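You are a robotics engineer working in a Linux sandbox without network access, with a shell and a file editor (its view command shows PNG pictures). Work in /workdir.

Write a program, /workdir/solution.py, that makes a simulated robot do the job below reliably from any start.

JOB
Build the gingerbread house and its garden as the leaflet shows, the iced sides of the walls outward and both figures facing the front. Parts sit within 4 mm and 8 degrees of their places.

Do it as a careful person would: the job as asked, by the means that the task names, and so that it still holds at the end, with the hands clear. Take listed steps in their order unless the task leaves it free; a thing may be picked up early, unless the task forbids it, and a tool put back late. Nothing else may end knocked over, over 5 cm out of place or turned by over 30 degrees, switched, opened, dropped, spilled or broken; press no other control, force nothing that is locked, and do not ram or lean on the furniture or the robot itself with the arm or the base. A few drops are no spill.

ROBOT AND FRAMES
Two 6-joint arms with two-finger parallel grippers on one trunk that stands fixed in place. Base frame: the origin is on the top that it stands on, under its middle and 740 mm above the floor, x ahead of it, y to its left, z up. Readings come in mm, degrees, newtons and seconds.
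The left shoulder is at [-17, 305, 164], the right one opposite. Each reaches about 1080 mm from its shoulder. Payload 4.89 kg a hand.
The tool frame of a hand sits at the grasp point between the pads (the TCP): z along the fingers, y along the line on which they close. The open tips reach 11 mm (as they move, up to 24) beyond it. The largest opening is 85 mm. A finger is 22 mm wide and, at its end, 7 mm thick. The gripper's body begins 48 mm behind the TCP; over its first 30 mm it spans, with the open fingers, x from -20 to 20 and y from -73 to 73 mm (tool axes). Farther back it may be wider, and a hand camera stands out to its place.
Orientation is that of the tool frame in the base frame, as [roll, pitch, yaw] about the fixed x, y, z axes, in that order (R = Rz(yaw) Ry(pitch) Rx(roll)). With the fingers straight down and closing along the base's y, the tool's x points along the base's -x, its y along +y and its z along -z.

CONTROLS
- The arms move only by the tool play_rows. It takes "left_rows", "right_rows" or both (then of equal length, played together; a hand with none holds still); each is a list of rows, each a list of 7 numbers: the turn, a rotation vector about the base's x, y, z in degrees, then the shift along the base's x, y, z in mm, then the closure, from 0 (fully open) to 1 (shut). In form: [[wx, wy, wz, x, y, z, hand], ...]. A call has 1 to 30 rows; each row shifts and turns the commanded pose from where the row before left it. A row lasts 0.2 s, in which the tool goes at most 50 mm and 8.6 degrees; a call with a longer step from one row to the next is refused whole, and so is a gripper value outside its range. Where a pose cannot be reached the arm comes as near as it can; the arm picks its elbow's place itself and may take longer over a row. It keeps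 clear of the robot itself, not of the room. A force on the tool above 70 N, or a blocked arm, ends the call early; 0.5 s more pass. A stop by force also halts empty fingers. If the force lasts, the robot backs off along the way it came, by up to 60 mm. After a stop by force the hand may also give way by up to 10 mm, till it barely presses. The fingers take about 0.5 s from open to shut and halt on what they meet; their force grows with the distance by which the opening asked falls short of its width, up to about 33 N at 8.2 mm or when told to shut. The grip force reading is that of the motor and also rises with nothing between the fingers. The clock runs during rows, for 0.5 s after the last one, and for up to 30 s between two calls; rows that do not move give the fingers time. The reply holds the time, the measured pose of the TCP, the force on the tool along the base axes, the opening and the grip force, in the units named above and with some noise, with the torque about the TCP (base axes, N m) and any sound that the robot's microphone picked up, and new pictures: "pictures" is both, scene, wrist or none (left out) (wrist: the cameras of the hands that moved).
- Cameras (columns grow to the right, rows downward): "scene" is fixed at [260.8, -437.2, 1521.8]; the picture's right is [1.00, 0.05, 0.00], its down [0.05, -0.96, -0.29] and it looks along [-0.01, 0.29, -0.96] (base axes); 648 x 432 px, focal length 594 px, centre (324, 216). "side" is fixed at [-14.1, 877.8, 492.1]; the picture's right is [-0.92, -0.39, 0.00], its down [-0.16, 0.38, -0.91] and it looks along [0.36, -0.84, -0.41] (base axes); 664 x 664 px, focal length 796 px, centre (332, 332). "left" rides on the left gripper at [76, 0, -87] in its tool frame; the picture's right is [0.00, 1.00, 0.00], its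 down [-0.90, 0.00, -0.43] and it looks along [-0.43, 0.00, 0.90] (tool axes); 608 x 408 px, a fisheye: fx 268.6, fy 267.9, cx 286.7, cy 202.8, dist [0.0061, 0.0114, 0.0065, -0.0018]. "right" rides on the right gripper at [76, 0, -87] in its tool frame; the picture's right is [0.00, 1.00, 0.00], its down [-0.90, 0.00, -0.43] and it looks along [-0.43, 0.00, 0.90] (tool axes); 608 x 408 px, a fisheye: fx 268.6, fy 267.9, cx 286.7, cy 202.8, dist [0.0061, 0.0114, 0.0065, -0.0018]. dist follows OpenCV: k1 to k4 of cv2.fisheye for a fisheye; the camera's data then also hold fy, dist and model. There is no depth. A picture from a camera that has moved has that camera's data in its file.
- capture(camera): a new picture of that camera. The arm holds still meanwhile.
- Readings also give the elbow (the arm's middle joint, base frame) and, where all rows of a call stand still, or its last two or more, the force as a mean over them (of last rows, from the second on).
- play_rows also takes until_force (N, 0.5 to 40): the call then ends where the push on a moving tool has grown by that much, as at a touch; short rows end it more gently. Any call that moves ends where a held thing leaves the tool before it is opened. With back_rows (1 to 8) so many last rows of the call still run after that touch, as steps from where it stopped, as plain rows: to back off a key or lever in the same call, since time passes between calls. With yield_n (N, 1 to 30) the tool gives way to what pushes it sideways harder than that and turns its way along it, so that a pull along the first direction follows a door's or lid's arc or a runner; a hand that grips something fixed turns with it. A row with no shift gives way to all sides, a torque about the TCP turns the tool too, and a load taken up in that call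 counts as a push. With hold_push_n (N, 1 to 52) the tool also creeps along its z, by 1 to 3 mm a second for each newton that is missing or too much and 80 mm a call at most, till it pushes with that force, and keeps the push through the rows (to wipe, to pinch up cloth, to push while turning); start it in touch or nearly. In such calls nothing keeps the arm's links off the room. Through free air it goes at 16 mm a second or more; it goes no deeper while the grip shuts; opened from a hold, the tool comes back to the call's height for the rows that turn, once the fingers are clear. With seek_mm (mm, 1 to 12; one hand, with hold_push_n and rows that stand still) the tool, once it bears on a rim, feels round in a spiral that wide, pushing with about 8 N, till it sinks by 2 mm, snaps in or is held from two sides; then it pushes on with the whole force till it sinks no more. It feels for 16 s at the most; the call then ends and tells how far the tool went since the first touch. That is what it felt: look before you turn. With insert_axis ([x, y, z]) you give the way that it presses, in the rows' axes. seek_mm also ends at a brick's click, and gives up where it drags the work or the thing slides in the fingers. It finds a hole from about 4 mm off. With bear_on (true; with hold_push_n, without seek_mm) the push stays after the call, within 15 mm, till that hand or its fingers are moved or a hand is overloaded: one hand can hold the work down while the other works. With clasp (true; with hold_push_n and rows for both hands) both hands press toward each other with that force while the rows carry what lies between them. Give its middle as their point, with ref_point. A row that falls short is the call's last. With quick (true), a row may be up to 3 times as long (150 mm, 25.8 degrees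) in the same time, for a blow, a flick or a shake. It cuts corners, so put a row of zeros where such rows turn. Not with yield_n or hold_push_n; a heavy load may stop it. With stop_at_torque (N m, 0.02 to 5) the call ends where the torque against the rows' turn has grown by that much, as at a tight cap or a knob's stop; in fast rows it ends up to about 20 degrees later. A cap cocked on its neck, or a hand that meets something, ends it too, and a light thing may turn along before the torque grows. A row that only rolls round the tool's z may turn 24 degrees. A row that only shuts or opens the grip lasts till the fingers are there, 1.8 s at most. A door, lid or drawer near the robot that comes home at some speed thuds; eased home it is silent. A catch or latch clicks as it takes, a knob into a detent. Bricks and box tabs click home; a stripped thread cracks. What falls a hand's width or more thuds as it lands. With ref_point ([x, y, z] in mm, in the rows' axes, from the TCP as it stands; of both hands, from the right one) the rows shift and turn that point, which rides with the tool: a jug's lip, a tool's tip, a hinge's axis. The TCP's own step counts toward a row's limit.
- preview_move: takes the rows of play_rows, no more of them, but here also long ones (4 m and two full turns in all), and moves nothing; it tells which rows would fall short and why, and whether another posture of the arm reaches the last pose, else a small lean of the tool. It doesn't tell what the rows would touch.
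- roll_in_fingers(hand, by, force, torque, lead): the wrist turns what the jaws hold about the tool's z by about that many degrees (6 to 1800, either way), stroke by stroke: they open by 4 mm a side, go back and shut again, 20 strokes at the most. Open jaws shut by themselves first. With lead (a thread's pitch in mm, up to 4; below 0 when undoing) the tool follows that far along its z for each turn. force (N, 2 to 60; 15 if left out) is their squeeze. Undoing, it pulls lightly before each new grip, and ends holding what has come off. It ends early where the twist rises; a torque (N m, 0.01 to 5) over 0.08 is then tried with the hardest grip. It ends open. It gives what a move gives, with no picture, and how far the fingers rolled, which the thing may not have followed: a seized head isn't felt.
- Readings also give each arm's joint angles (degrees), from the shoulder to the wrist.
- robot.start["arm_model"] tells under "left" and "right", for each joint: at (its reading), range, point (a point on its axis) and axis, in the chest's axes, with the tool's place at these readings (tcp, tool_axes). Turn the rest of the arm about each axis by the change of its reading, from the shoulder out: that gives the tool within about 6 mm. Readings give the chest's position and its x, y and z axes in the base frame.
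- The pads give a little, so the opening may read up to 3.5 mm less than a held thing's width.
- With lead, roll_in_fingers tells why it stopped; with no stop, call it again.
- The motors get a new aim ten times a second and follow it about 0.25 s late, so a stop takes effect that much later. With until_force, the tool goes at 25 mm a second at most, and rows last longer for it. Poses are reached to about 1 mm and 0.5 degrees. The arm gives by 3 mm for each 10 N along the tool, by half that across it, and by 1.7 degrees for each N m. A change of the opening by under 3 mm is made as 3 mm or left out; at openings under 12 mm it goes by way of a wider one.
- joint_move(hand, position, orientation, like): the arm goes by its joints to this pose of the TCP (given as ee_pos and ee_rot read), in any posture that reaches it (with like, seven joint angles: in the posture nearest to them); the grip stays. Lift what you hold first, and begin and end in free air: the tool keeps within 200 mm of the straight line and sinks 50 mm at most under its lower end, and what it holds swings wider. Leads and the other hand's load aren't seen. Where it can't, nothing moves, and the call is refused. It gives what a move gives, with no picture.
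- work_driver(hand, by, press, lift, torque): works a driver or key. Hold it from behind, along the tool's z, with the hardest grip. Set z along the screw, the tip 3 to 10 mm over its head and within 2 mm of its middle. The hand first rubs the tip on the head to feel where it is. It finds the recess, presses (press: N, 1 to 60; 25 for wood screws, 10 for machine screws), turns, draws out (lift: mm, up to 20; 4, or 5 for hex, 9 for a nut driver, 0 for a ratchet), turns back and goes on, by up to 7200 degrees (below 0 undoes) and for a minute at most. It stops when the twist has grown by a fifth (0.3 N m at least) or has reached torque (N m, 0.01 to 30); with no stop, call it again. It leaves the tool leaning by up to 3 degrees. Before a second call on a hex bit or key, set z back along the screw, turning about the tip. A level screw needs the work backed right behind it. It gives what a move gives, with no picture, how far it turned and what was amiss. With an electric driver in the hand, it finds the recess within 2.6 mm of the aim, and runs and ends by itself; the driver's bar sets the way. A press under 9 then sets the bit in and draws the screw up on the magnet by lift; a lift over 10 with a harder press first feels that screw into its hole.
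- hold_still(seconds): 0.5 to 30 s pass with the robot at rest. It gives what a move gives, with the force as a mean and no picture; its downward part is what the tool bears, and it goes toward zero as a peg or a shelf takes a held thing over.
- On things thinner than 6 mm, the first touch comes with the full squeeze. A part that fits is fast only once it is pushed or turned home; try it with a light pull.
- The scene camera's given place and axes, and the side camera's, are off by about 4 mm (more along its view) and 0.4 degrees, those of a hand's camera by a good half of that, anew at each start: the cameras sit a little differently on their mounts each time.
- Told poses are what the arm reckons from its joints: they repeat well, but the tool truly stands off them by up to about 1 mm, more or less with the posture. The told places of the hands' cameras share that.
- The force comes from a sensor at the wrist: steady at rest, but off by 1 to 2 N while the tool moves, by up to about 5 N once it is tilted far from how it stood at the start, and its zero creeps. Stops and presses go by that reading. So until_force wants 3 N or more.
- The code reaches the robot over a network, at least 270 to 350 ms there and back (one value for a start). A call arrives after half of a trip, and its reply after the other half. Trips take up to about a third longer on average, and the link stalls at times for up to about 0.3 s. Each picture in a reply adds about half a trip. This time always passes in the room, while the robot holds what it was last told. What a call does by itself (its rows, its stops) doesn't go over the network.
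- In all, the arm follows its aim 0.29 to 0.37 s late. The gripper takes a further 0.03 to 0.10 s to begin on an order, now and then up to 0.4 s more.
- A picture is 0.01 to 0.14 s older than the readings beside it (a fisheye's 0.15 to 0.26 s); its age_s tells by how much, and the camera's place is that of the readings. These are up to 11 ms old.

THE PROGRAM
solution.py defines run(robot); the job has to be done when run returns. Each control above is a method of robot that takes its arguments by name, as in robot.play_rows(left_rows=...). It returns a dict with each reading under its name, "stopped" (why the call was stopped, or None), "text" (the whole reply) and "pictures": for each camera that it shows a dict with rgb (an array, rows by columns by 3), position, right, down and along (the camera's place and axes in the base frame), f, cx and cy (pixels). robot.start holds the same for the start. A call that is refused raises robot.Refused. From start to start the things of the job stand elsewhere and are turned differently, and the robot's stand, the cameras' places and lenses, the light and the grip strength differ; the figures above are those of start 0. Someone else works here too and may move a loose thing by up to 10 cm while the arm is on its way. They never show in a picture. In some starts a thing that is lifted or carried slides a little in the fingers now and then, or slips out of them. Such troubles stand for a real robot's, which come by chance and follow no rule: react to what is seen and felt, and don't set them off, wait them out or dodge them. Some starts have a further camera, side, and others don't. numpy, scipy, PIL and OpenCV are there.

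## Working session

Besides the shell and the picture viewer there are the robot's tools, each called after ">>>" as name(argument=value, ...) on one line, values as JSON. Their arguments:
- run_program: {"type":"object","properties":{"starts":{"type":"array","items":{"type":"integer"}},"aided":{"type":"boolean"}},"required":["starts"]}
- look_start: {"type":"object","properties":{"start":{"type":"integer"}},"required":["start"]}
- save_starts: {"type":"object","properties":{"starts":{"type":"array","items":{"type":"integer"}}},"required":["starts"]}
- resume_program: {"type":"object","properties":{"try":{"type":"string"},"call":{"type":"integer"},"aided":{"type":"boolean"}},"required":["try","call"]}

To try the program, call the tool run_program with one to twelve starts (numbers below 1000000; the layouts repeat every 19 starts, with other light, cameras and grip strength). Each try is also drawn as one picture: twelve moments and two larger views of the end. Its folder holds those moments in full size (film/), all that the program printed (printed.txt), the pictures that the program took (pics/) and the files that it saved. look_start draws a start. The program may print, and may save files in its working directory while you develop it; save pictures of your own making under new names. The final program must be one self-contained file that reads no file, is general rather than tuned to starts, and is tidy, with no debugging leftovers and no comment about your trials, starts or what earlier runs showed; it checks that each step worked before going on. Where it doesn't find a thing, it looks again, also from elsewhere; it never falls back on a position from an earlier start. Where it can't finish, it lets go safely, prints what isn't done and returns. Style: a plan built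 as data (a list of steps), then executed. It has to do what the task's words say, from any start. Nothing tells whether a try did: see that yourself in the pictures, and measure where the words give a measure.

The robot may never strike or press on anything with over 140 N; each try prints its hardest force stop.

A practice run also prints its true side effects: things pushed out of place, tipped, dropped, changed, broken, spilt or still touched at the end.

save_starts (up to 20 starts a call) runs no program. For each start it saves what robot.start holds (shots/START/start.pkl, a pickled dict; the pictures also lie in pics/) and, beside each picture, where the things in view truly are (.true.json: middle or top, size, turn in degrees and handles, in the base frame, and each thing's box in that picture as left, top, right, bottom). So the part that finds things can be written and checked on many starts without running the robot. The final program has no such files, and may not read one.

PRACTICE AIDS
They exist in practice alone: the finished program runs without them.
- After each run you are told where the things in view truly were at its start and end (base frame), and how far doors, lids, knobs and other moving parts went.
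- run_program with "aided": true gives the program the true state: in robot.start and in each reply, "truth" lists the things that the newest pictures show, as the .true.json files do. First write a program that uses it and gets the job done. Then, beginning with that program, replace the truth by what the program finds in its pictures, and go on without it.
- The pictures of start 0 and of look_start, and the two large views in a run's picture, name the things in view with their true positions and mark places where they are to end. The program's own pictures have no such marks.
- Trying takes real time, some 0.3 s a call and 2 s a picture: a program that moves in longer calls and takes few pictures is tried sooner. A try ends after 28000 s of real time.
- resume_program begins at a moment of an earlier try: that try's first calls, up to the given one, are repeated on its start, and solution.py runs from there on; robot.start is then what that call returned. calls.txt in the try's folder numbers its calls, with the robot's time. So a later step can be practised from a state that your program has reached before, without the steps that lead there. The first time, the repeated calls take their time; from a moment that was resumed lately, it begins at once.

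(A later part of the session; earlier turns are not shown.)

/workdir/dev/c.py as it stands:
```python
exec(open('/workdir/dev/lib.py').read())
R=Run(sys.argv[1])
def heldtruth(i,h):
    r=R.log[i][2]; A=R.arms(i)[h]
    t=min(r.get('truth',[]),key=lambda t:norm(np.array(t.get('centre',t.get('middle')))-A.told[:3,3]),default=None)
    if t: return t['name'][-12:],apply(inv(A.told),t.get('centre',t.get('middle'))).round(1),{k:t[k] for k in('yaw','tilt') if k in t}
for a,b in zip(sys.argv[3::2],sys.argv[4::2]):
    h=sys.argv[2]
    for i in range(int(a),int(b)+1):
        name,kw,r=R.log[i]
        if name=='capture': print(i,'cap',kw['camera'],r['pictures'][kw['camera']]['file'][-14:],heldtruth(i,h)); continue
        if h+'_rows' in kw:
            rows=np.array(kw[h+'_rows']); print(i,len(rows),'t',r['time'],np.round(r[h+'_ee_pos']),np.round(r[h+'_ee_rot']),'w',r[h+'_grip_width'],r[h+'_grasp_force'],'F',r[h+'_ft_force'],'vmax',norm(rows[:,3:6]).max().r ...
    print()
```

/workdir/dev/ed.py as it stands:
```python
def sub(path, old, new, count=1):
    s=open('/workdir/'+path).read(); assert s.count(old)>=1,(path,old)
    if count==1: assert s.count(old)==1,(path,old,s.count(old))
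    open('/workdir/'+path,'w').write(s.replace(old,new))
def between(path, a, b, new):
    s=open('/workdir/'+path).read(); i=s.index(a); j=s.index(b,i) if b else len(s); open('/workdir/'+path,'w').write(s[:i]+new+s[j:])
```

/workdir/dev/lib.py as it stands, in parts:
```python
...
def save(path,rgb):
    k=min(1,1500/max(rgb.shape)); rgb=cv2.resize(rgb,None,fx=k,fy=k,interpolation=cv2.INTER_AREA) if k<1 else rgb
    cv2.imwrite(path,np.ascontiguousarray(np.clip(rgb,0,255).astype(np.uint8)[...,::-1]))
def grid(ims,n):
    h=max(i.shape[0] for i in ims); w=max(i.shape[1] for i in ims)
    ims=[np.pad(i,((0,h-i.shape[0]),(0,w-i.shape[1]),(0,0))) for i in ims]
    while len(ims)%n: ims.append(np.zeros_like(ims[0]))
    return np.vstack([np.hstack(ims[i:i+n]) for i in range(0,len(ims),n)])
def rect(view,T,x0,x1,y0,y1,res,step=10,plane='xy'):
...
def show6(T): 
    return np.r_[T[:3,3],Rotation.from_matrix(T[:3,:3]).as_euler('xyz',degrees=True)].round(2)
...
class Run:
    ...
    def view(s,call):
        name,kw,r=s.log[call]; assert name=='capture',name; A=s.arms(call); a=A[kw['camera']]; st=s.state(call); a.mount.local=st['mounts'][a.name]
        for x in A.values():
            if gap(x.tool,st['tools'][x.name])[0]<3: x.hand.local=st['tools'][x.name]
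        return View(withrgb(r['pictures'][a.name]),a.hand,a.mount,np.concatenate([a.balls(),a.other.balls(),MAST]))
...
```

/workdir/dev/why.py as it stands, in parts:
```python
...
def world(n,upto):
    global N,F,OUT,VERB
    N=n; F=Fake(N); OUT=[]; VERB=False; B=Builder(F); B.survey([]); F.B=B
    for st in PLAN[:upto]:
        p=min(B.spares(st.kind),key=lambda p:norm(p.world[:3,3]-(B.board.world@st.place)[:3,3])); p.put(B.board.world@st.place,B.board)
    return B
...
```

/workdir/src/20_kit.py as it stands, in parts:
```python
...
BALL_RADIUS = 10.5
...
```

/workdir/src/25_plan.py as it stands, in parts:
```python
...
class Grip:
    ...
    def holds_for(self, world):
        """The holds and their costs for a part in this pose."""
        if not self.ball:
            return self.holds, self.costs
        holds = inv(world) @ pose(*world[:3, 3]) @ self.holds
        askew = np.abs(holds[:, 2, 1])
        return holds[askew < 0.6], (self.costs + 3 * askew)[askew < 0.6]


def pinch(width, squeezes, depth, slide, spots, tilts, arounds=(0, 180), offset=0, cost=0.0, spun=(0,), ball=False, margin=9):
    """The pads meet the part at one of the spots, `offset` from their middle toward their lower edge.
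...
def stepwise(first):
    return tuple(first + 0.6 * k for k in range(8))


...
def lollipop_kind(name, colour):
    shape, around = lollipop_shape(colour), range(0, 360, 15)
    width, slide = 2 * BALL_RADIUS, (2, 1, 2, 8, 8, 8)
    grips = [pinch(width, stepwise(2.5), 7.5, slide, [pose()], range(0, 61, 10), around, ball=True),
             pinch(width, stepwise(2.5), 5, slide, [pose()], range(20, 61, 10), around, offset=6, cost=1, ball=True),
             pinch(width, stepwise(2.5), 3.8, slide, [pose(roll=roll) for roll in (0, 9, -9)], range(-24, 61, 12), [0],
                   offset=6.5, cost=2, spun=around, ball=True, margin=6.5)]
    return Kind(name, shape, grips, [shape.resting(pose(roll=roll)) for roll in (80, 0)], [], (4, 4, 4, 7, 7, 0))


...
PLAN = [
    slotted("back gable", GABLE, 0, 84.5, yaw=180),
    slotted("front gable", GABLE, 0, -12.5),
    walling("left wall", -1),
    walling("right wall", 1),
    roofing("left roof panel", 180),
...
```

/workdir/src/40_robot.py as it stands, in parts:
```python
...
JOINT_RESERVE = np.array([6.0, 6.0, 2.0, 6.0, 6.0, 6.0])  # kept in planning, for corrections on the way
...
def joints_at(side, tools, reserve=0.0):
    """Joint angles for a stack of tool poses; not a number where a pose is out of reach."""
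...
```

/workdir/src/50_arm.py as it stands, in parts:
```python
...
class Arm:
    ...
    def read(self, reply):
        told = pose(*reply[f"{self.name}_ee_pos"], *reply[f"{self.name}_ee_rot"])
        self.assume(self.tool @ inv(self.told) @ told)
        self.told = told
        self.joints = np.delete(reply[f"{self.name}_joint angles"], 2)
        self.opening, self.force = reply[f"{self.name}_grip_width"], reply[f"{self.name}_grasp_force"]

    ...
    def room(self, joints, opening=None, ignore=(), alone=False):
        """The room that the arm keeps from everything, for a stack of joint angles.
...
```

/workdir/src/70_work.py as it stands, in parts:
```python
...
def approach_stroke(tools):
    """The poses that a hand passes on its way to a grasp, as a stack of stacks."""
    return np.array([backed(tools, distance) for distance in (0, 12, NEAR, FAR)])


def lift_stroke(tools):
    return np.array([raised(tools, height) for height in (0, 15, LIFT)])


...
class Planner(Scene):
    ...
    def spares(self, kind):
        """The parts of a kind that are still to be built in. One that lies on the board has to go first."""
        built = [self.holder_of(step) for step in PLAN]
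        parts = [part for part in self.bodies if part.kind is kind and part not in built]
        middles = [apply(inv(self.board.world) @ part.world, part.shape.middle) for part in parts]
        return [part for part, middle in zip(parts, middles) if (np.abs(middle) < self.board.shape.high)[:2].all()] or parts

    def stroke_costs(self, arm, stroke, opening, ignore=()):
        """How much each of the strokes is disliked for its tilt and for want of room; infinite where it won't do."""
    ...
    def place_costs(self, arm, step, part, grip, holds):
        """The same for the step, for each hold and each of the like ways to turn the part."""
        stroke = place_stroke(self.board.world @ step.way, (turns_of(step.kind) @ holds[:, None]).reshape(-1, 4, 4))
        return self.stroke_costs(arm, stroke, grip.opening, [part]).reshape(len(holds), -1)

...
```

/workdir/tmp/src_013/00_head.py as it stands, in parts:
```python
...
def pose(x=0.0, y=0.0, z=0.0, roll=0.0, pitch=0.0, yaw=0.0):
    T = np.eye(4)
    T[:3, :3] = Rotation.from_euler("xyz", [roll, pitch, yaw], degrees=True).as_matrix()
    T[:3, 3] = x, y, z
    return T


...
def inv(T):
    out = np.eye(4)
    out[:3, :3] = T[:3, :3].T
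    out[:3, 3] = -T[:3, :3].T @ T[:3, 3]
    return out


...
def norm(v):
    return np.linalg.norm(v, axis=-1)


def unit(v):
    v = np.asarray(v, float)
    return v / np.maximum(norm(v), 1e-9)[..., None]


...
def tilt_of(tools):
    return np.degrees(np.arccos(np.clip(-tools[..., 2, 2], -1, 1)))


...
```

```bash
cd /workdir; export OMP_NUM_THREADS=1; cat > dev/lolli4.py <<'EOF'
__name__='x'; exec(open('/workdir/dev/why.py').read())
width, slide = 2 * BALL_RADIUS, (2, 1, 2, 8, 8, 8)
def fam(depth,offset,margin,rolls,tilts,step): return pinch(width, stepwise(2.5), depth, slide, [pose(roll=roll) for roll in rolls], tilts, [0], offset=offset, cost=2, spun=range(0,360,step), ball=True, margin=margin)
F_=[fam(3.8,6.5,6.5,(0,9,-9),range(-24,61,12),15), fam(3.5,7.5,6,(0,8,-8),range(-60,61,10),10), fam(3,7.5,6,(0,6,-6,12,-12),range(-60,61,10),10), fam(3,7.5,5,(0,6,-6,12,-12),range(-60,61,10),10)]
for n,k in ((7,13),(5,14),(7,14),(8,14),(1,13),(13,13),(10,14)):
    B=world(n,k); st=PLAN[k]; part=B.spares(st.kind)[0]; print(n,k,show6(part.world))
    for gi,grip in enumerate(F_):
      for arm in B.arms:
        holds,costs=grip.holds_for(part.world); T=part.world@holds
        j=joints_at(arm.side,approach_stroke(T),JOINT_RESERVE).reshape(4,-1,6); ok=~np.isnan(j).any((0,2))
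        if not ok.any(): continue
        r=np.concatenate([arm.room(b,grip.opening,alone=True) for b in np.array_split(j[0],10)])
        a=B.stroke_costs(arm,approach_stroke(T),grip.opening)<np.inf; l=np.zeros_like(a)
        if a.any(): l[a]=B.stroke_costs(arm,lift_stroke(T[a]),grip.width,[part])<np.inf
        pc=B.place_costs(arm,st,part,grip,holds[a&l][:60]).min(1)<np.inf if (a&l).any() else []
        if r[ok].max()>-1: print('  ',gi,arm.name,'n',len(holds),'ik',ok.sum(),'best room',r[ok].max().round(1),'approach',a.sum(),'both',(a&l).sum(),'goal tilts',np.percentile(tilt_of(B.board.world@st.place@holds[a&l]),[0,50]).round() if (a&l).any() else '','place',np.sum(pc),flush=True)
EOF
time python dev/lolli4.py
```

```text
7 13 [204.85 465.67  18.5   81.66  -0.93   5.32]
   0 left n 480 ik 51 best room 0.2 approach 0 both 0 goal tilts  place 0.0
   0 right n 480 ik 177 best room 0.9 approach 2 both 0 goal tilts  place 0.0
   1 left n 1248 ik 178 best room 2.4 approach 1 both 1 goal tilts [141. 141.] place 0
   1 right n 1248 ik 481 best room 3.1 approach 8 both 6 goal tilts [53. 66.] place 2
   2 left n 2080 ik 325 best room 2.8 approach 3 both 3 goal tilts [120. 140.] place 0
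   2 right n 2080 ik 799 best room 3.0 approach 12 both 10 goal tilts [41. 54.] place 6
   3 left n 2080 ik 325 best room 2.4 approach 3 both 3 goal tilts [120. 140.] place 0
   3 right n 2080 ik 799 best room 2.5 approach 15 both 13 goal tilts [41. 58.] place 8
5 14 [ 269.84 -273.3    18.5    83.52   -0.09 -156.63]
   0 right n 480 ik 260 best room 0.0 approach 0 both 0 goal tilts  place 0.0
   1 left n 1196 ik 644 best room 0.7 approach 0 both 0 goal tilts  place 0.0
   1 right n 1196 ik 684 best room 0.6 approach 0 both 0 goal tilts  place 0.0
   2 left n 1976 ik 1064 best room 0.8 approach 2 both 2 goal tilts [75. 75.] place 1
   2 right n 1976 ik 1151 best room 0.8 approach 0 both 0 goal tilts  place 0.0
   3 left n 1976 ik 1064 best room 0.7 approach 0 both 0 goal tilts  place 0.0
   3 right n 1976 ik 1151 best room 1.0 approach 1 both 1 goal tilts [120. 120.] place 0
7 14 [ 288.52 -275.98   18.5    82.14   -0.06  179.57]
   0 left n 480 ik 308 best room -0.4 approach 0 both 0 goal tilts  place 0.0
   0 right n 480 ik 306 best room -0.4 approach 0 both 0 goal tilts  place 0.0
   1 left n 1092 ik 652 best room -0.2 approach 0 both 0 goal tilts  place 0.0
   1 right n 1092 ik 688 best room -0.2 approach 0 both 0 goal tilts  place 0.0
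   2 left n 1872 ik 1133 best room 0.5 approach 0 both 0 goal tilts  place 0.0
   2 right n 1872 ik 1140 best room 0.5 approach 0 both 0 goal tilts  place 0.0
   3 left n 1872 ik 1133 best room 0.8 approach 2 both 2 goal tilts [55. 55.] place 2
   3 right n 1872 ik 1140 best room 0.8 approach 2 both 2 goal tilts [55. 55.] place 2
8 14 [ 222.15 -213.82   18.5    80.61    0.13 -155.26]
   0 left n 512 ik 342 best room 0.3 approach 0 both 0 goal tilts  place 0.0
   0 right n 512 ik 300 best room 1.0 approach 1 both 0 goal tilts  place 0.0
   1 left n 1248 ik 764 best room 1.1 approach 2 both 0 goal tilts  place 0.0
   1 right n 1248 ik 754 best room 1.1 approach 3 both 1 goal tilts [125. 125.] place 0
   2 left n 2080 ik 1275 best room 1.6 approach 6 both 4 goal tilts [58. 63.] place 4
   2 right n 2080 ik 1236 best room 2.0 approach 8 both 6 goal tilts [58. 69.] place 3
   3 left n 2080 ik 1275 best room 1.9 approach 8 both 6 goal tilts [58. 69.] place 5
   3 right n 2080 ik 1236 best room 1.9 approach 8 both 6 goal tilts [58. 69.] place 3
1 13 [162.63 522.51  18.5   82.87   0.44  26.97]
   0 left n 480 ik 44 best room 3.2 approach 9 both 8 goal tilts [125. 136.] place 0
   1 left n 1196 ik 152 best room 3.1 approach 13 both 13 goal tilts [111. 135.] place 0
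   1 right n 1196 ik 417 best room 1.0 approach 4 both 2 goal tilts [47. 47.] place 2
   2 left n 1976 ik 285 best room 3.1 approach 26 both 24 goal tilts [112. 134.] place 0
   2 right n 1976 ik 706 best room 1.2 approach 2 both 0 goal tilts  place 0.0
   3 left n 1976 ik 285 best room 2.6 approach 27 both 25 goal tilts [112. 133.] place 0
   3 right n 1976 ik 706 best room 1.2 approach 2 both 0 goal tilts  place 0.0
13 13 [270.59 472.74  18.5   87.63  -1.4  -51.99]
   0 left n 416 ik 102 best room 2.2 approach 2 both 2 goal tilts [141. 142.] place 0
   0 right n 416 ik 149 best room -0.4 approach 0 both 0 goal tilts  place 0.0
   1 left n 1092 ik 282 best room 3.0 approach 8 both 8 goal tilts [127. 135.] place 0
   1 right n 1092 ik 405 best room 0.5 approach 0 both 0 goal tilts  place 0.0
   2 left n 1872 ik 506 best room 3.0 approach 17 both 17 goal tilts [104. 133.] place 0
   2 right n 1872 ik 710 best room 1.9 approach 1 both 1 goal tilts [72. 72.] place 0
   3 left n 1872 ik 506 best room 2.6 approach 17 both 17 goal tilts [104. 133.] place 0
   3 right n 1872 ik 710 best room 1.7 approach 1 both 1 goal tilts [72. 72.] place 0
10 14 [ 325.26 -260.47   18.5    80.62   -1.55  170.58]
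   0 left n 512 ik 395 best room 2.8 approach 11 both 11 goal tilts [35. 86.] place 5
   0 right n 512 ik 359 best room 1.7 approach 3 both 3 goal tilts [35. 40.] place 3
   1 left n 1092 ik 749 best room 1.9 approach 13 both 11 goal tilts [31. 94.] place 4
   1 right n 1092 ik 763 best room 1.9 approach 3 both 3 goal tilts [31. 35.] place 3
   2 left n 1924 ik 1315 best room 2.9 approach 37 both 32 goal tilts [32. 93.] place 9
   2 right n 1924 ik 1314 best room 2.5 approach 12 both 9 goal tilts [26. 41.] place 9
   3 left n 1924 ik 1315 best room 2.4 approach 37 both 33 goal tilts [32. 93.] place 10
   3 right n 1924 ik 1314 best room 2.3 approach 12 both 10 goal tilts [26. 40.] place 10
real	0m47.400s
user	0m44.844s
sys	0m2.432s
```

```bash
cd /workdir; export OMP_NUM_THREADS=1; cat src/20_kit.py | sed -n 1,200p | grep -n "RACKS\|def tray_shape" ; sed -n '/^RACKS/,/^$/p;/^def tray_shape/,/^$/p;/^def lollipop_shape/,/^def /p' src/20_kit.py; cat > dev/lolli5.py <<'EOF'
exec(open('/workdir/dev/lib.py').read())
ims=[]
for n,P in ((7,(288,-276,18)),(5,(270,-273,18)),(8,(222,-214,18)),(7,(205,466,18)),(13,(270,472,18)),(1,(162,522,18))):
    R=Run(f'013_start{n}'); best=None
    for c,(nm,kw,r) in enumerate(R.log[:60]):
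        if nm=='capture':
            p=r['pictures'][kw['camera']]; d=np.array(P)-p['position']
            if unit(d)@p['along']>0.8 and (best is None or norm(d)<best[0]): best=norm(d),c
    v=R.view(best[1]); ims.append(rect(v,pose(*P),-90,90,-90,90,0.45,step=0))
save('/workdir/tmp/a.png',grid(ims,3))
EOF
python dev/lolli5.py
```

```text
151:RACKS = {"gable": (-42, 92, 40), "wall": (-64, 46, 35), "forked": (20, 46, 27.7), "pointed": (70, 92, 27.7),
155:def tray_shape(side):
158:    for x, y, half in RACKS.values():
def lollipop_shape(colour):
    """Its frame lies at the middle of the ball, with the stick along -z."""
    return Shape([lathe(arc(0, 0, BALL_RADIUS + 0.1, -80, 80, 9), colour),
                  lathe([(2.3, -BALL_HEIGHT), (2.3, -9)], ICING, sides=12)], spins(72))


def rail(at, span, clear, foot, top, colour):
RACKS = {"gable": (-42, 92, 40), "wall": (-64, 46, 35), "forked": (20, 46, 27.7), "pointed": (70, 92, 27.7),
         "figure": (82, 46, 17.5), "fence": (66, -58, 31.6)}

def tray_shape(side):
    solids = [block((-113.4 * side, 109.6 * side), (-107.5, 107.5), (0, TRAY_TOP), TEAL),
              lathe([(10, TRAY_TOP), (6.6, 21)], TEAL, pose(side * 73.4, -5.5))]
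    for x, y, half in RACKS.values():
        solids += groove(pose(side * x, y), (-half, half), 3.9, TRAY_TOP, 18.2, TEAL)
    for x in (-77, 3) if side > 0 else ():
        solids += groove(pose(x, 2), (-4, 4), 5.5, TRAY_TOP, 14, TEAL)
    return Shape(solids)
```

View /workdir/tmp/a.png

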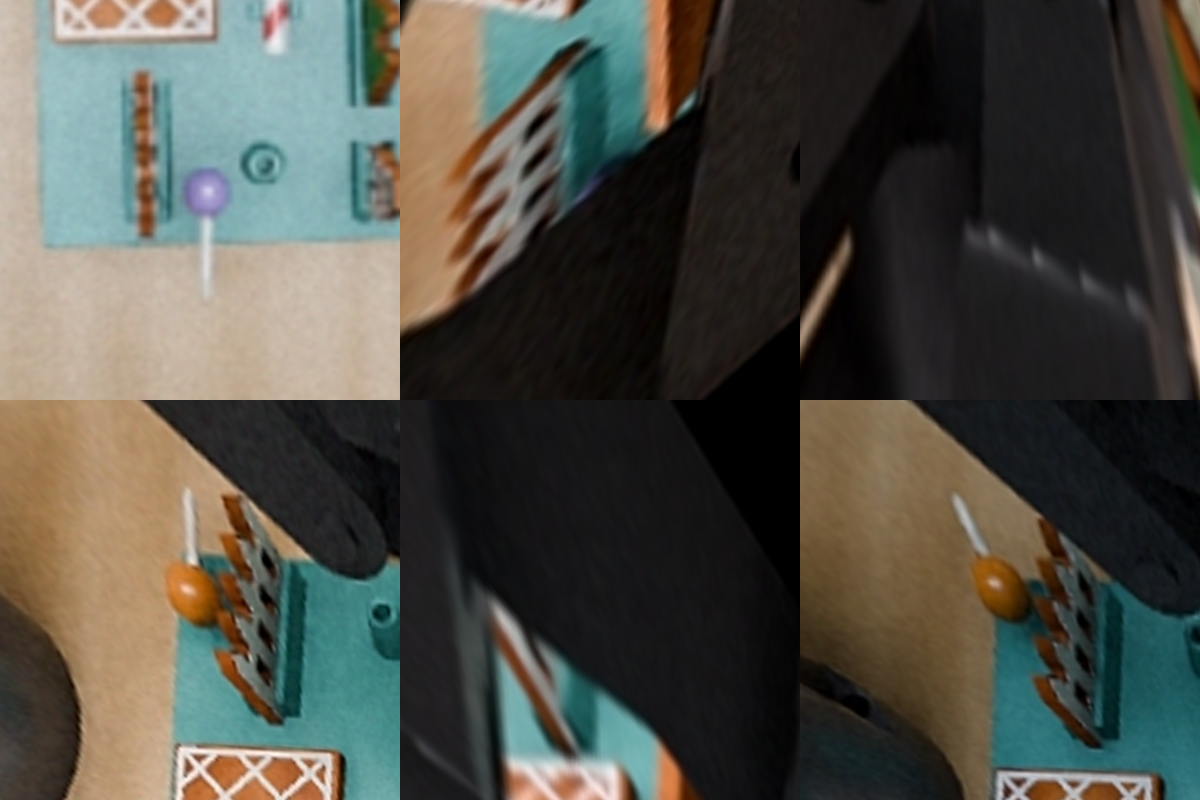

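```bash
cd /workdir; export OMP_NUM_THREADS=1; cat > dev/lolli4.py <<'EOF'
__name__='x'; exec(open('/workdir/dev/why.py').read())
width, slide = 2 * BALL_RADIUS, (2, 1, 2, 8, 8, 8)
def fam(depth,offset,margin,rolls,tilts,step): return pinch(width, stepwise(2.5), depth, slide, [pose(roll=roll) for roll in rolls], tilts, [0], offset=offset, cost=2, spun=range(0,360,step), ball=True, margin=margin)
F_=[fam(4,6.5,7,(0,9,-9),range(-48,49,12),10), fam(3.5,7,6,(0,8,-8,16,-16),range(-48,49,12),10)]
for n,k in ((7,13),(5,14),(7,14),(8,14),(1,13),(13,13),(10,14)):
    B=world(n,k); st=PLAN[k]; part=B.spares(st.kind)[0]; print(n,k,show6(part.world))
    for gi,grip in enumerate(F_):
      holds=inv(part.world)@pose(*part.world[:3,3])@grip.holds; T=part.world@holds; ask=np.abs(holds[:,2,1])
      for arm in B.arms:
        j=joints_at(arm.side,approach_stroke(T),JOINT_RESERVE).reshape(4,-1,6); ok=~np.isnan(j).any((0,2))
        if not ok.any(): continue
        r=np.concatenate([arm.room(b,grip.opening,alone=True) for b in np.array_split(j[0],10)])
        a=B.stroke_costs(arm,approach_stroke(T),grip.opening)<np.inf; l=np.zeros_like(a)
        if a.any(): l[a]=B.stroke_costs(arm,lift_stroke(T[a]),grip.width,[part])<np.inf
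        g=a&l
        if g.any():
            pc=B.place_costs(arm,st,part,grip,holds[g][:60]).min(1)<np.inf
            i=np.flatnonzero(g); i=i[np.argsort(-r[i])[:4]]
            print('  ',gi,arm.name,'both',g.sum(),'place',pc.sum(),[f'r{r[x]:.1f} ask{ask[x]:.2f} t{tilt_of(T[x]):.0f}' for x in i],flush=True)
EOF
time python dev/lolli4.py
```

```text
7 13 [204.85 465.67  18.5   81.66  -0.93   5.32]
   0 left both 4 place 0 ['r1.2 ask0.82 t37', 'r1.2 ask0.82 t37', 'r1.2 ask0.72 t37', 'r0.8 ask0.90 t24']
   0 right both 20 place 5 ['r3.1 ask0.70 t24', 'r3.1 ask0.70 t24', 'r2.9 ask0.78 t9', 'r2.6 ask0.67 t26']
   1 left both 11 place 5 ['r1.6 ask0.87 t37', 'r1.6 ask0.87 t37', 'r1.5 ask0.82 t37', 'r1.5 ask0.82 t37']
   1 right both 45 place 14 ['r2.9 ask0.78 t25', 'r2.9 ask0.78 t8', 'r2.9 ask0.70 t24', 'r2.9 ask0.70 t24']
5 14 [ 269.84 -273.3    18.5    83.52   -0.09 -156.63]
   0 left both 18 place 0 ['r2.3 ask0.83 t36', 'r2.3 ask0.83 t36', 'r2.3 ask0.80 t37', 'r2.3 ask0.80 t37']
   0 right both 12 place 0 ['r2.3 ask0.83 t36', 'r2.3 ask0.80 t37', 'r2.1 ask0.80 t49', 'r1.6 ask0.72 t48']
   1 left both 41 place 12 ['r2.8 ask0.81 t49', 'r2.8 ask0.81 t49', 'r2.6 ask0.81 t37', 'r2.6 ask0.81 t37']
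   1 right both 24 place 2 ['r2.8 ask0.81 t49', 'r2.6 ask0.81 t37', 'r2.5 ask0.83 t36', 'r1.7 ask0.72 t48']
7 14 [ 288.52 -275.98   18.5    82.14   -0.06  179.57]
   0 left both 38 place 16 ['r1.9 ask0.86 t15', 'r1.9 ask0.86 t15', 'r1.8 ask0.77 t15', 'r1.8 ask0.77 t15']
   0 right both 21 place 11 ['r1.8 ask0.82 t9', 'r1.7 ask0.90 t49', 'r1.7 ask0.90 t37', 'r1.6 ask0.77 t9']
   1 left both 75 place 28 ['r2.5 ask0.77 t14', 'r2.5 ask0.77 t14', 'r2.3 ask0.77 t8', 'r2.3 ask0.77 t8']
   1 right both 42 place 16 ['r2.3 ask0.77 t8', 'r2.3 ask0.77 t8', 'r2.0 ask0.78 t16', 'r2.0 ask0.86 t16']
8 14 [ 222.15 -213.82   18.5    80.61    0.13 -155.26]
   0 left both 26 place 12 ['r2.8 ask0.67 t15', 'r2.8 ask0.67 t15', 'r2.1 ask0.78 t49', 'r2.1 ask0.78 t49']
   0 right both 13 place 4 ['r2.8 ask0.67 t15', 'r2.8 ask0.67 t15', 'r2.1 ask0.78 t49', 'r2.1 ask0.78 t49']
   1 left both 56 place 38 ['r2.7 ask0.67 t14', 'r2.7 ask0.67 t14', 'r2.6 ask0.78 t25', 'r2.6 ask0.78 t25']
   1 right both 38 place 25 ['r2.7 ask0.67 t14', 'r2.7 ask0.67 t14', 'r2.5 ask0.78 t49', 'r2.1 ask0.81 t48']
1 13 [162.63 522.51  18.5   82.87   0.44  26.97]
   0 left both 11 place 0 ['r2.9 ask0.74 t37', 'r2.9 ask0.61 t49', 'r2.8 ask0.45 t48', 'r2.5 ask0.60 t48']
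   0 right both 3 place 1 ['r2.6 ask0.76 t26', 'r1.9 ask0.65 t37', 'r1.9 ask0.65 t37']
   1 left both 23 place 0 ['r3.0 ask0.45 t48', 'r2.9 ask0.74 t37', 'r2.9 ask0.74 t49', 'r2.9 ask0.46 t49']
   1 right both 5 place 1 ['r2.2 ask0.65 t37', 'r2.2 ask0.65 t37', 'r1.1 ask0.73 t29', 'r1.1 ask0.82 t29']
13 13 [270.59 472.74  18.5   87.63  -1.4  -51.99]
   0 left both 25 place 0 ['r3.2 ask0.61 t48', 'r2.8 ask0.74 t48', 'r2.8 ask0.74 t48', 'r2.7 ask0.61 t36']
   0 right both 2 place 0 ['r1.1 ask0.60 t15', 'r1.1 ask0.47 t12']
   1 left both 31 place 0 ['r2.9 ask0.74 t48', 'r2.9 ask0.74 t48', 'r2.9 ask0.60 t49', 'r2.8 ask0.61 t49']
   1 right both 5 place 0 ['r1.5 ask0.70 t20', 'r1.5 ask0.58 t20', 'r1.1 ask0.60 t14', 'r1.0 ask0.80 t20']
10 14 [ 325.26 -260.47   18.5    80.62   -1.55  170.58]
   0 left both 73 place 25 ['r2.9 ask0.76 t36', 'r2.9 ask0.76 t36', 'r2.7 ask0.76 t36', 'r2.7 ask0.76 t36']
   0 right both 27 place 23 ['r2.9 ask0.76 t36', 'r2.6 ask0.76 t48', 'r2.5 ask0.86 t48', 'r2.3 ask0.82 t37']
   1 left both 144 place 32 ['r3.0 ask0.76 t36', 'r3.0 ask0.76 t36', 'r3.0 ask0.76 t48', 'r3.0 ask0.76 t48']
   1 right both 64 place 49 ['r3.0 ask0.76 t48', 'r2.9 ask0.83 t49', 'r2.9 ask0.83 t37', 'r2.9 ask0.73 t49']
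real	0m54.542s
user	0m51.605s
sys	0m2.643s
```

```bash
cd /workdir; export OMP_NUM_THREADS=1; python - <<'EOF'
exec(open('/workdir/dev/ed.py').read())
sub('src/25_plan.py','''        return holds[askew < 0.6], (self.costs + 3 * askew)[askew < 0.6]''','''        return holds[askew < 0.84], (self.costs + 3 * askew + 10 * np.maximum(askew - 0.6, 0))[askew < 0.84]''')
sub('src/25_plan.py','''             pinch(width, stepwise(2.5), 3.8, slide, [pose(roll=roll) for roll in (0, 9, -9)], range(-24, 61, 12), [0],
                   offset=6.5, cost=2, spun=around, ball=True, margin=6.5)]''','''             pinch(width, stepwise(2.5), 4, slide, [pose(roll=roll) for roll in (0, 9, -9)], range(-48, 49, 12), [0],
                   offset=6.5, cost=2, spun=range(0, 360, 10), ball=True, margin=7)]''')
EOF
grep -n "lollipop" runs/013_start13/log.txt | grep -v "^[0-9]*:\[.*\]  *fit" | cut -c1-220 | head -40; grep -n -A25 "STEP orange" runs/013_start13/log.txt | cut -c1-260 | head -50
```

```text
9:[18 p4 t44]        orange lollipop [270.5 475.8  17.7  78.1   1.4 123.8]
10:[18 p4 t44]        purple lollipop [ 305.4 -294.8   11.9   84.3   -1.1   37.4]
56:[103 p26 t288]        orange lollipop [270.5 475.8  17.7  78.1   1.4 123.8]
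57:[103 p26 t288]        purple lollipop [ 305.4 -294.8   11.9   84.3   -1.1   37.4]
102:[178 p44 t468]        orange lollipop [270.5 475.8  17.7  78.1   1.4 123.8]
103:[178 p44 t468]        purple lollipop [ 305.4 -294.8   11.9   84.3   -1.1   37.4]
127:[218 p52 t570]        orange lollipop [270.5 475.8  17.7  78.1   1.4 123.8]
128:[218 p52 t570]        purple lollipop [ 305.4 -294.8   11.9   84.3   -1.1   37.4]
179:[296 p74 t758]        orange lollipop [270.5 475.8  17.7  78.1   1.4 123.8]
180:[296 p74 t758]        purple lollipop [ 305.4 -294.8   11.9   84.3   -1.1   37.4]
205:[336 p82 t860]        orange lollipop [270.5 475.8  17.7  78.1   1.4 123.8]
206:[336 p82 t860]        purple lollipop [ 305.4 -294.8   11.9   84.3   -1.1   37.4]
231:[377 p90 t968]        orange lollipop [270.5 475.8  17.7  78.1   1.4 123.8]
232:[377 p90 t968]        purple lollipop [ 305.4 -294.8   11.9   84.3   -1.1   37.4]
257:[418 p98 t1075]        orange lollipop [270.5 475.8  17.7  78.1   1.4 123.8]
258:[418 p98 t1075]        purple lollipop [ 305.4 -294.8   11.9   84.3   -1.1   37.4]
283:[458 p106 t1176]        orange lollipop [270.5 475.8  17.7  78.1   1.4 123.8]
284:[458 p106 t1176]        purple lollipop [ 305.4 -294.8   11.9   84.3   -1.1   37.4]
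309:[498 p114 t1277]        orange lollipop [270.5 475.8  17.7  78.1   1.4 123.8]
310:[498 p114 t1277]        purple lollipop [ 305.4 -294.8   11.9   84.3   -1.1   37.4]
334:[538 p122 t1378]        orange lollipop [270.5 475.8  17.7  78.1   1.4 123.8]
335:[538 p122 t1378]        purple lollipop [ 305.4 -294.8   11.9   84.3   -1.1   37.4]
360:[578 p130 t1478]        orange lollipop [270.5 475.8  17.7  78.1   1.4 123.8]
361:[578 p130 t1478]        purple lollipop [ 305.4 -294.8   11.9   84.3   -1.1   37.4]
386:[618 p138 t1580]        orange lollipop [270.5 475.8  17.7  78.1   1.4 123.8]
387:[618 p138 t1580]        purple lollipop [ 305.4 -294.8   11.9   84.3   -1.1   37.4]
412:[659 p146 t1687]        orange lollipop [270.5 475.8  17.7  78.1   1.4 123.8]
413:[659 p146 t1687]        purple lollipop [ 305.4 -294.8   11.9   84.3   -1.1   37.4]
438:[699 p154 t1789]        orange lollipop [270.5 475.8  17.7  78.1   1.4 123.8]
439:[699 p154 t1789]        purple lollipop [ 305.4 -294.8   11.9   84.3   -1.1   37.4]
551:[866 p218 t2219]        orange lollipop [270.5 475.8  17.7  78.1   1.4 123.8]
552:[866 p218 t2219]        purple lollipop [ 305.4 -294.8   11.9   84.3   -1.1   37.4]
574:[906 p226 t2336]        orange lollipop [270.5 475.8  17.7  78.1   1.4 123.8]
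575:[906 p226 t2336]        purple lollipop [ 305.4 -294.8   11.9   84.3   -1.1   37.4]
596:[946 p234 t2452]        orange lollipop [270.5 475.8  17.7  78.1   1.4 123.8]
597:[946 p234 t2452]        purple lollipop [ 305.4 -294.8   11.9   84.3   -1.1   37.4]
619:[986 p242 t2571]        orange lollipop [270.5 475.8  17.7  78.1   1.4 123.8]
620:[986 p242 t2571]        purple lollipop [ 305.4 -294.8   11.9   84.3   -1.1   37.4]
642:[1026 p250 t2691]        orange lollipop [270.5 475.8  17.7  78.1   1.4 123.8]
643:[1026 p250 t2691]        purple lollipop [ 305.4 -294.8   11.9   84.3   -1.1   37.4]
1127:[1789 p454 t4821] STEP orange lollipop 0
1128-[1793 p456 t4833]    fit 2 tray 0.85/1024 [-0.5 -0.2 -0.   0.   0.   0. ]; orange lollipop 0.59/65 [-0.2 -0.3  0.1 -0.   1.3 -0. ] cpu 0.2
1129-[1793 p456 t4833]   inspected orange lollipop [270.5 475.8  17.7  78.1   1.4 123.8] -> [269.1 475.9  19.  -72.2   4.6 -57.9] cpu 1
1130-[1793 p456 t4833]   chose orange lollipop [261.9 209.6  59.9   0.    0.1 -89.6] cost 7.7 cpu 1
1131-[1793 p456 t4833]   pick left orange lollipop [269.1 475.9  19.  -72.2   4.6 -57.9] grip 1 tilt 50 tool in part [   4.3  -13.5   13.8  149.5   17.  -114.8]
1132-[1796 p457 t4841]    fit 1 tray 0.78/510 [-0.   0.1 -0.  -0.   0.   0.1]; orange lollipop 0.75/29 [ 0.5 -1.2  0.7  0.8 -3.2 -0. ] cpu 0.1
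1133-[1798 p458 t4844]    fit 2 tray 0.79/895 [-0.   0.1  0.  -0.   0.  -0. ]; orange lollipop 0.68/68 [ 0.2 -1.1  0.9  0.8 -2.3 -0. ] cpu 0.2
1134-[1800 p458 t4850]    felt [2.3, -0.1, -1.2]
1135-[1801 p458 t4852]    grip 18.5 -> 21.2 4.1
1136-[1810 p461 t4884]    fit 3 board 0.75/1987 [ 0.1 -0.1 -0.1 -0.  -0.  -0.1]; tray 0.80/1041 [ 0.4  0.2  0.   0.   0.  -0. ]; orange lollipop 0.33/125 ; wall 0.83/112 ; pointed tree half 0.59/370 ; gingerbread man 0.72/208 ; forked tree half 0.56/377 ; roof
1137-[1810 p461 t4884] SETBACK the orange lollipop does not sit in the fingers as it did
1138-[1822 p464 t4917] survey lost [] cpu 13
1139-[1822 p464 t4917]        board [296.8 102.   -0.1   0.    0.1 -89.6]
1140-[1822 p464 t4917]        tray [300.2 388.   -0.4   0.1  -0.2 -92.9]
1141-[1822 p464 t4917]        tray [ 291.8 -174.7   -1.     0.    -0.   -88.9]
1142-[1822 p464 t4917]        leaflet [466.8 108.    1.5   0.1   0.1 -94.4]
1143-[1822 p464 t4917]        purple lollipop [ 305.4 -294.8   11.9   84.3   -1.1   37.4]
1144:[1822 p464 t4917] STEP orange lollipop 1
1145-[1828 p467 t4943]    fit 3 board 0.77/1486 [ 0.1 -0.2  0.  -0.  -0.   0. ]; tray 0.79/992 [ 0.4  0.4  0.  -0.   0.  -0.1]; orange lollipop 0.23/109 ; wall 0.75/147 ; pointed tree half 0.65/351 ; gingerbread man 0.70/193 ; forked tree half 0.41/287 ; roof 
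1146-[1828 p467 t4943] SETBACK the orange lollipop does not sit in the fingers as it did
1147-[1840 p470 t4976] survey lost [] cpu 14
1148-[1840 p470 t4976]        board [296.5 102.2  -0.1   0.    0.1 -89.7]
1149-[1840 p470 t4976]        tray [300.2 388.2  -0.4   0.1  -0.2 -92.9]
1150-[1840 p470 t4976]        tray [ 291.5 -174.6   -1.1    0.    -0.   -88.9]
1151-[1840 p470 t4976]        leaflet [466.4 107.8   1.5   0.1   0.1 -94.4]
1152-[1840 p470 t4976]        purple lollipop [ 305.4 -294.8   11.9   84.3   -1.1   37.4]
1153:[1840 p470 t4976] STEP orange lollipop 2
1154-[1846 p473 t5003]    fit 3 board 0.79/1504 [ 0.3  0.1  0.  -0.  -0.   0.1]; tray 0.79/997 [ 0.4  0.4  0.  -0.   0.  -0.1]; orange lollipop 0.28/113 ; wall 0.75/149 ; pointed tree half 0.64/343 ; gingerbread man 0.72/192 ; forked tree half 0.43/310 ; roof 
1155-[1846 p473 t5003] SETBACK the orange lollipop does not sit in the fingers as it did
1156-[1858 p476 t5036] survey lost [] cpu 15
1157-[1858 p476 t5036]        board [296.6 102.2  -0.2  -0.    0.1 -89.6]
1158-[1858 p476 t5036]        tray [300.2 388.1  -0.4   0.1  -0.2 -92.9]
1159-[1858 p476 t5036]        tray [ 291.7 -174.7   -1.3    0.    -0.   -88.9]
1160-[1858 p476 t5036]        leaflet [466.7 107.8   1.4   0.1   0.1 -94.4]
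1161-[1858 p476 t5036]        purple lollipop [ 305.4 -294.8   11.9   84.3   -1.1   37.4]
1162:[1858 p476 t5036] STEP orange lollipop 3
1163-[1867 p479 t5084]    fit 3 tray 0.72/1510 [ 0.8  0.   0.   0.   0.  -0.1]; orange lollipop 0.18/247  cpu 0.4
1164-[1867 p479 t5084] SETBACK the orange lollipop does not sit in the fingers as it did
1165-[1880 p482 t5119] survey lost [] cpu 14
1166-[1880 p482 t5119]        board [296.8 102.1  -0.2  -0.    0.1 -89.6]
1167-[1880 p482 t5119]        tray [300.3 387.9  -0.4   0.1  -0.2 -92.9]
1168-[1880 p482 t5119]        tray [ 291.6 -174.9   -1.3    0.    -0.   -88.9]
1169-[1880 p482 t5119]        leaflet [466.6 107.6   1.4   0.1   0.1 -94.4]
1170-[1880 p482 t5119]        purple lollipop [ 305.4 -294.8   11.9   84.3   -1.1   37.4]
1171:[1880 p482 t5119] STEP orange lollipop 4
1172-[1880 p482 t5119]   let go
1173-[1880 p482 t5119] SETBACK there is no place to put the orange lollipop down
1174-[1892 p485 t5163] survey lost [] cpu 14
1175-[1892 p485 t5163]        board [296.9 101.9  -0.3   0.    0.1 -89.6]
1176-[1892 p485 t5163]        tray [300.1 387.6  -0.5   0.1  -0.2 -92.9]
```

```bash
cd /workdir; export OMP_NUM_THREADS=1; cat dev/s.py; python dev/s.py 013_start13 orange 1791 1793 1796 1798 1810 near=all k=5 pad=25 n=3 2>&1 | tail -3; python dev/c.py 013_start13 left 1789 1812 | cut -c1-200
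```

```text
# usage: s.py RUN name[,name] call... : overlays (top: raw, bottom: with model)
exec(open('/workdir/dev/lib.py').read())
R=Run(sys.argv[1]); names=sys.argv[2].split(','); ims=[]
opts=dict(a.split('=') for a in sys.argv[3:] if '=' in a)
for c in [a for a in sys.argv[3:] if '=' not in a]:
    ims.append(R.show(int(c),names,k=int(opts.get('k',4)),pad=int(opts.get('pad',15)),near=opts.get('near')))
save('/workdir/tmp/a.png',grid(ims,int(opts.get('n',4))))
1789 cap left /1865_left.png ('ed tree half', array([-21.3,  28.7,  94.8]), {'yaw': 90.0, 'tilt': 0})
1790 18 t 4828.5 [315. 433. 103.] [162. -10. 170.] w 23.5 0.1 F [0.3, -0.4, -1.2] vmax 41.0 4.0 
1791 cap left /1867_left.png ('lollipop', array([ 23.9,  15.8, 100.2]), {'yaw': -52.0, 'tilt': 93})
1792 14 t 4833.0 [324. 536.  80.] [-135.   -8.  171.] w 23.5 0.0 F [1.7, -0.4, -0.4] vmax 13.0 7.0 
1793 cap left /1869_left.png ('lollipop', array([23.6,  7.2, 85.1]), {'yaw': -52.0, 'tilt': 93})
1794 13 t 4838.8 [349. 476.  94.] [-180.  -50.  180.] w 23.5 0.0 F [1.8, -0.1, -1.8] vmax 9.0 7.0 
1795 3 t 4840.6 [349. 476.  93.] [180. -50. 180.] w 30.5 0.0 F [1.8, -0.1, -1.5] vmax 0.0 0.0 
1796 cap left /1872_left.png ('lollipop', array([-15.6,  10. ,  97.4]), {'yaw': -52.0, 'tilt': 93})
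1797 7 t 4843.9 [308. 476.  60.] [180. -50. 180.] w 30.5 0.0 F [2.4, 0.4, -1.0] vmax 19.0 0.0 
1798 cap left /1874_left.png ('lollipop', array([-16. ,  10.2,  44.8]), {'yaw': -52.0, 'tilt': 93})
1799 6 t 4847.0 [308. 476.  62.] [ 180.  -50. -180.] w 30.5 0.1 F [2.0, 0.3, -1.4] vmax 1.0 0.0 
1800 10 t 4850.0 [282. 476.  39.] [-180.  -50.  180.] w 30.5 0.0 F [2.3, -0.1, -1.2] vmax 4.0 0.0 
1801 3 t 4851.8 [282. 476.  39.] [-180.  -50.  180.] w 21.2 4.1 F [2.4, -0.1, -1.2] vmax 0.0 0.0 
1802 8 t 4854.4 [282. 476.  74.] [-180.  -50.  180.] w 21.2 4.2 F [2.2, 0.0, -2.0] vmax 9.0 0.0 
1804 20 t 4865.9 [248. 207. 116.] [145.  13. 140.] w 21.2 4.2 F [-0.9, -0.1, -0.8] vmax 29.0 7.0 
1805 cap left /1881_left.png ('lollipop', array([-16.5,  10.8,  11.7]), {'yaw': -91.0, 'tilt': 161})
1807 cap right 1883_right.png ('lollipop', array([-16.5,  10.8,  11.7]), {'yaw': -91.0, 'tilt': 161})
1810 cap right 1886_right.png ('lollipop', array([-16.5,  10.8,  11.7]), {'yaw': -91.0, 'tilt': 161})
```

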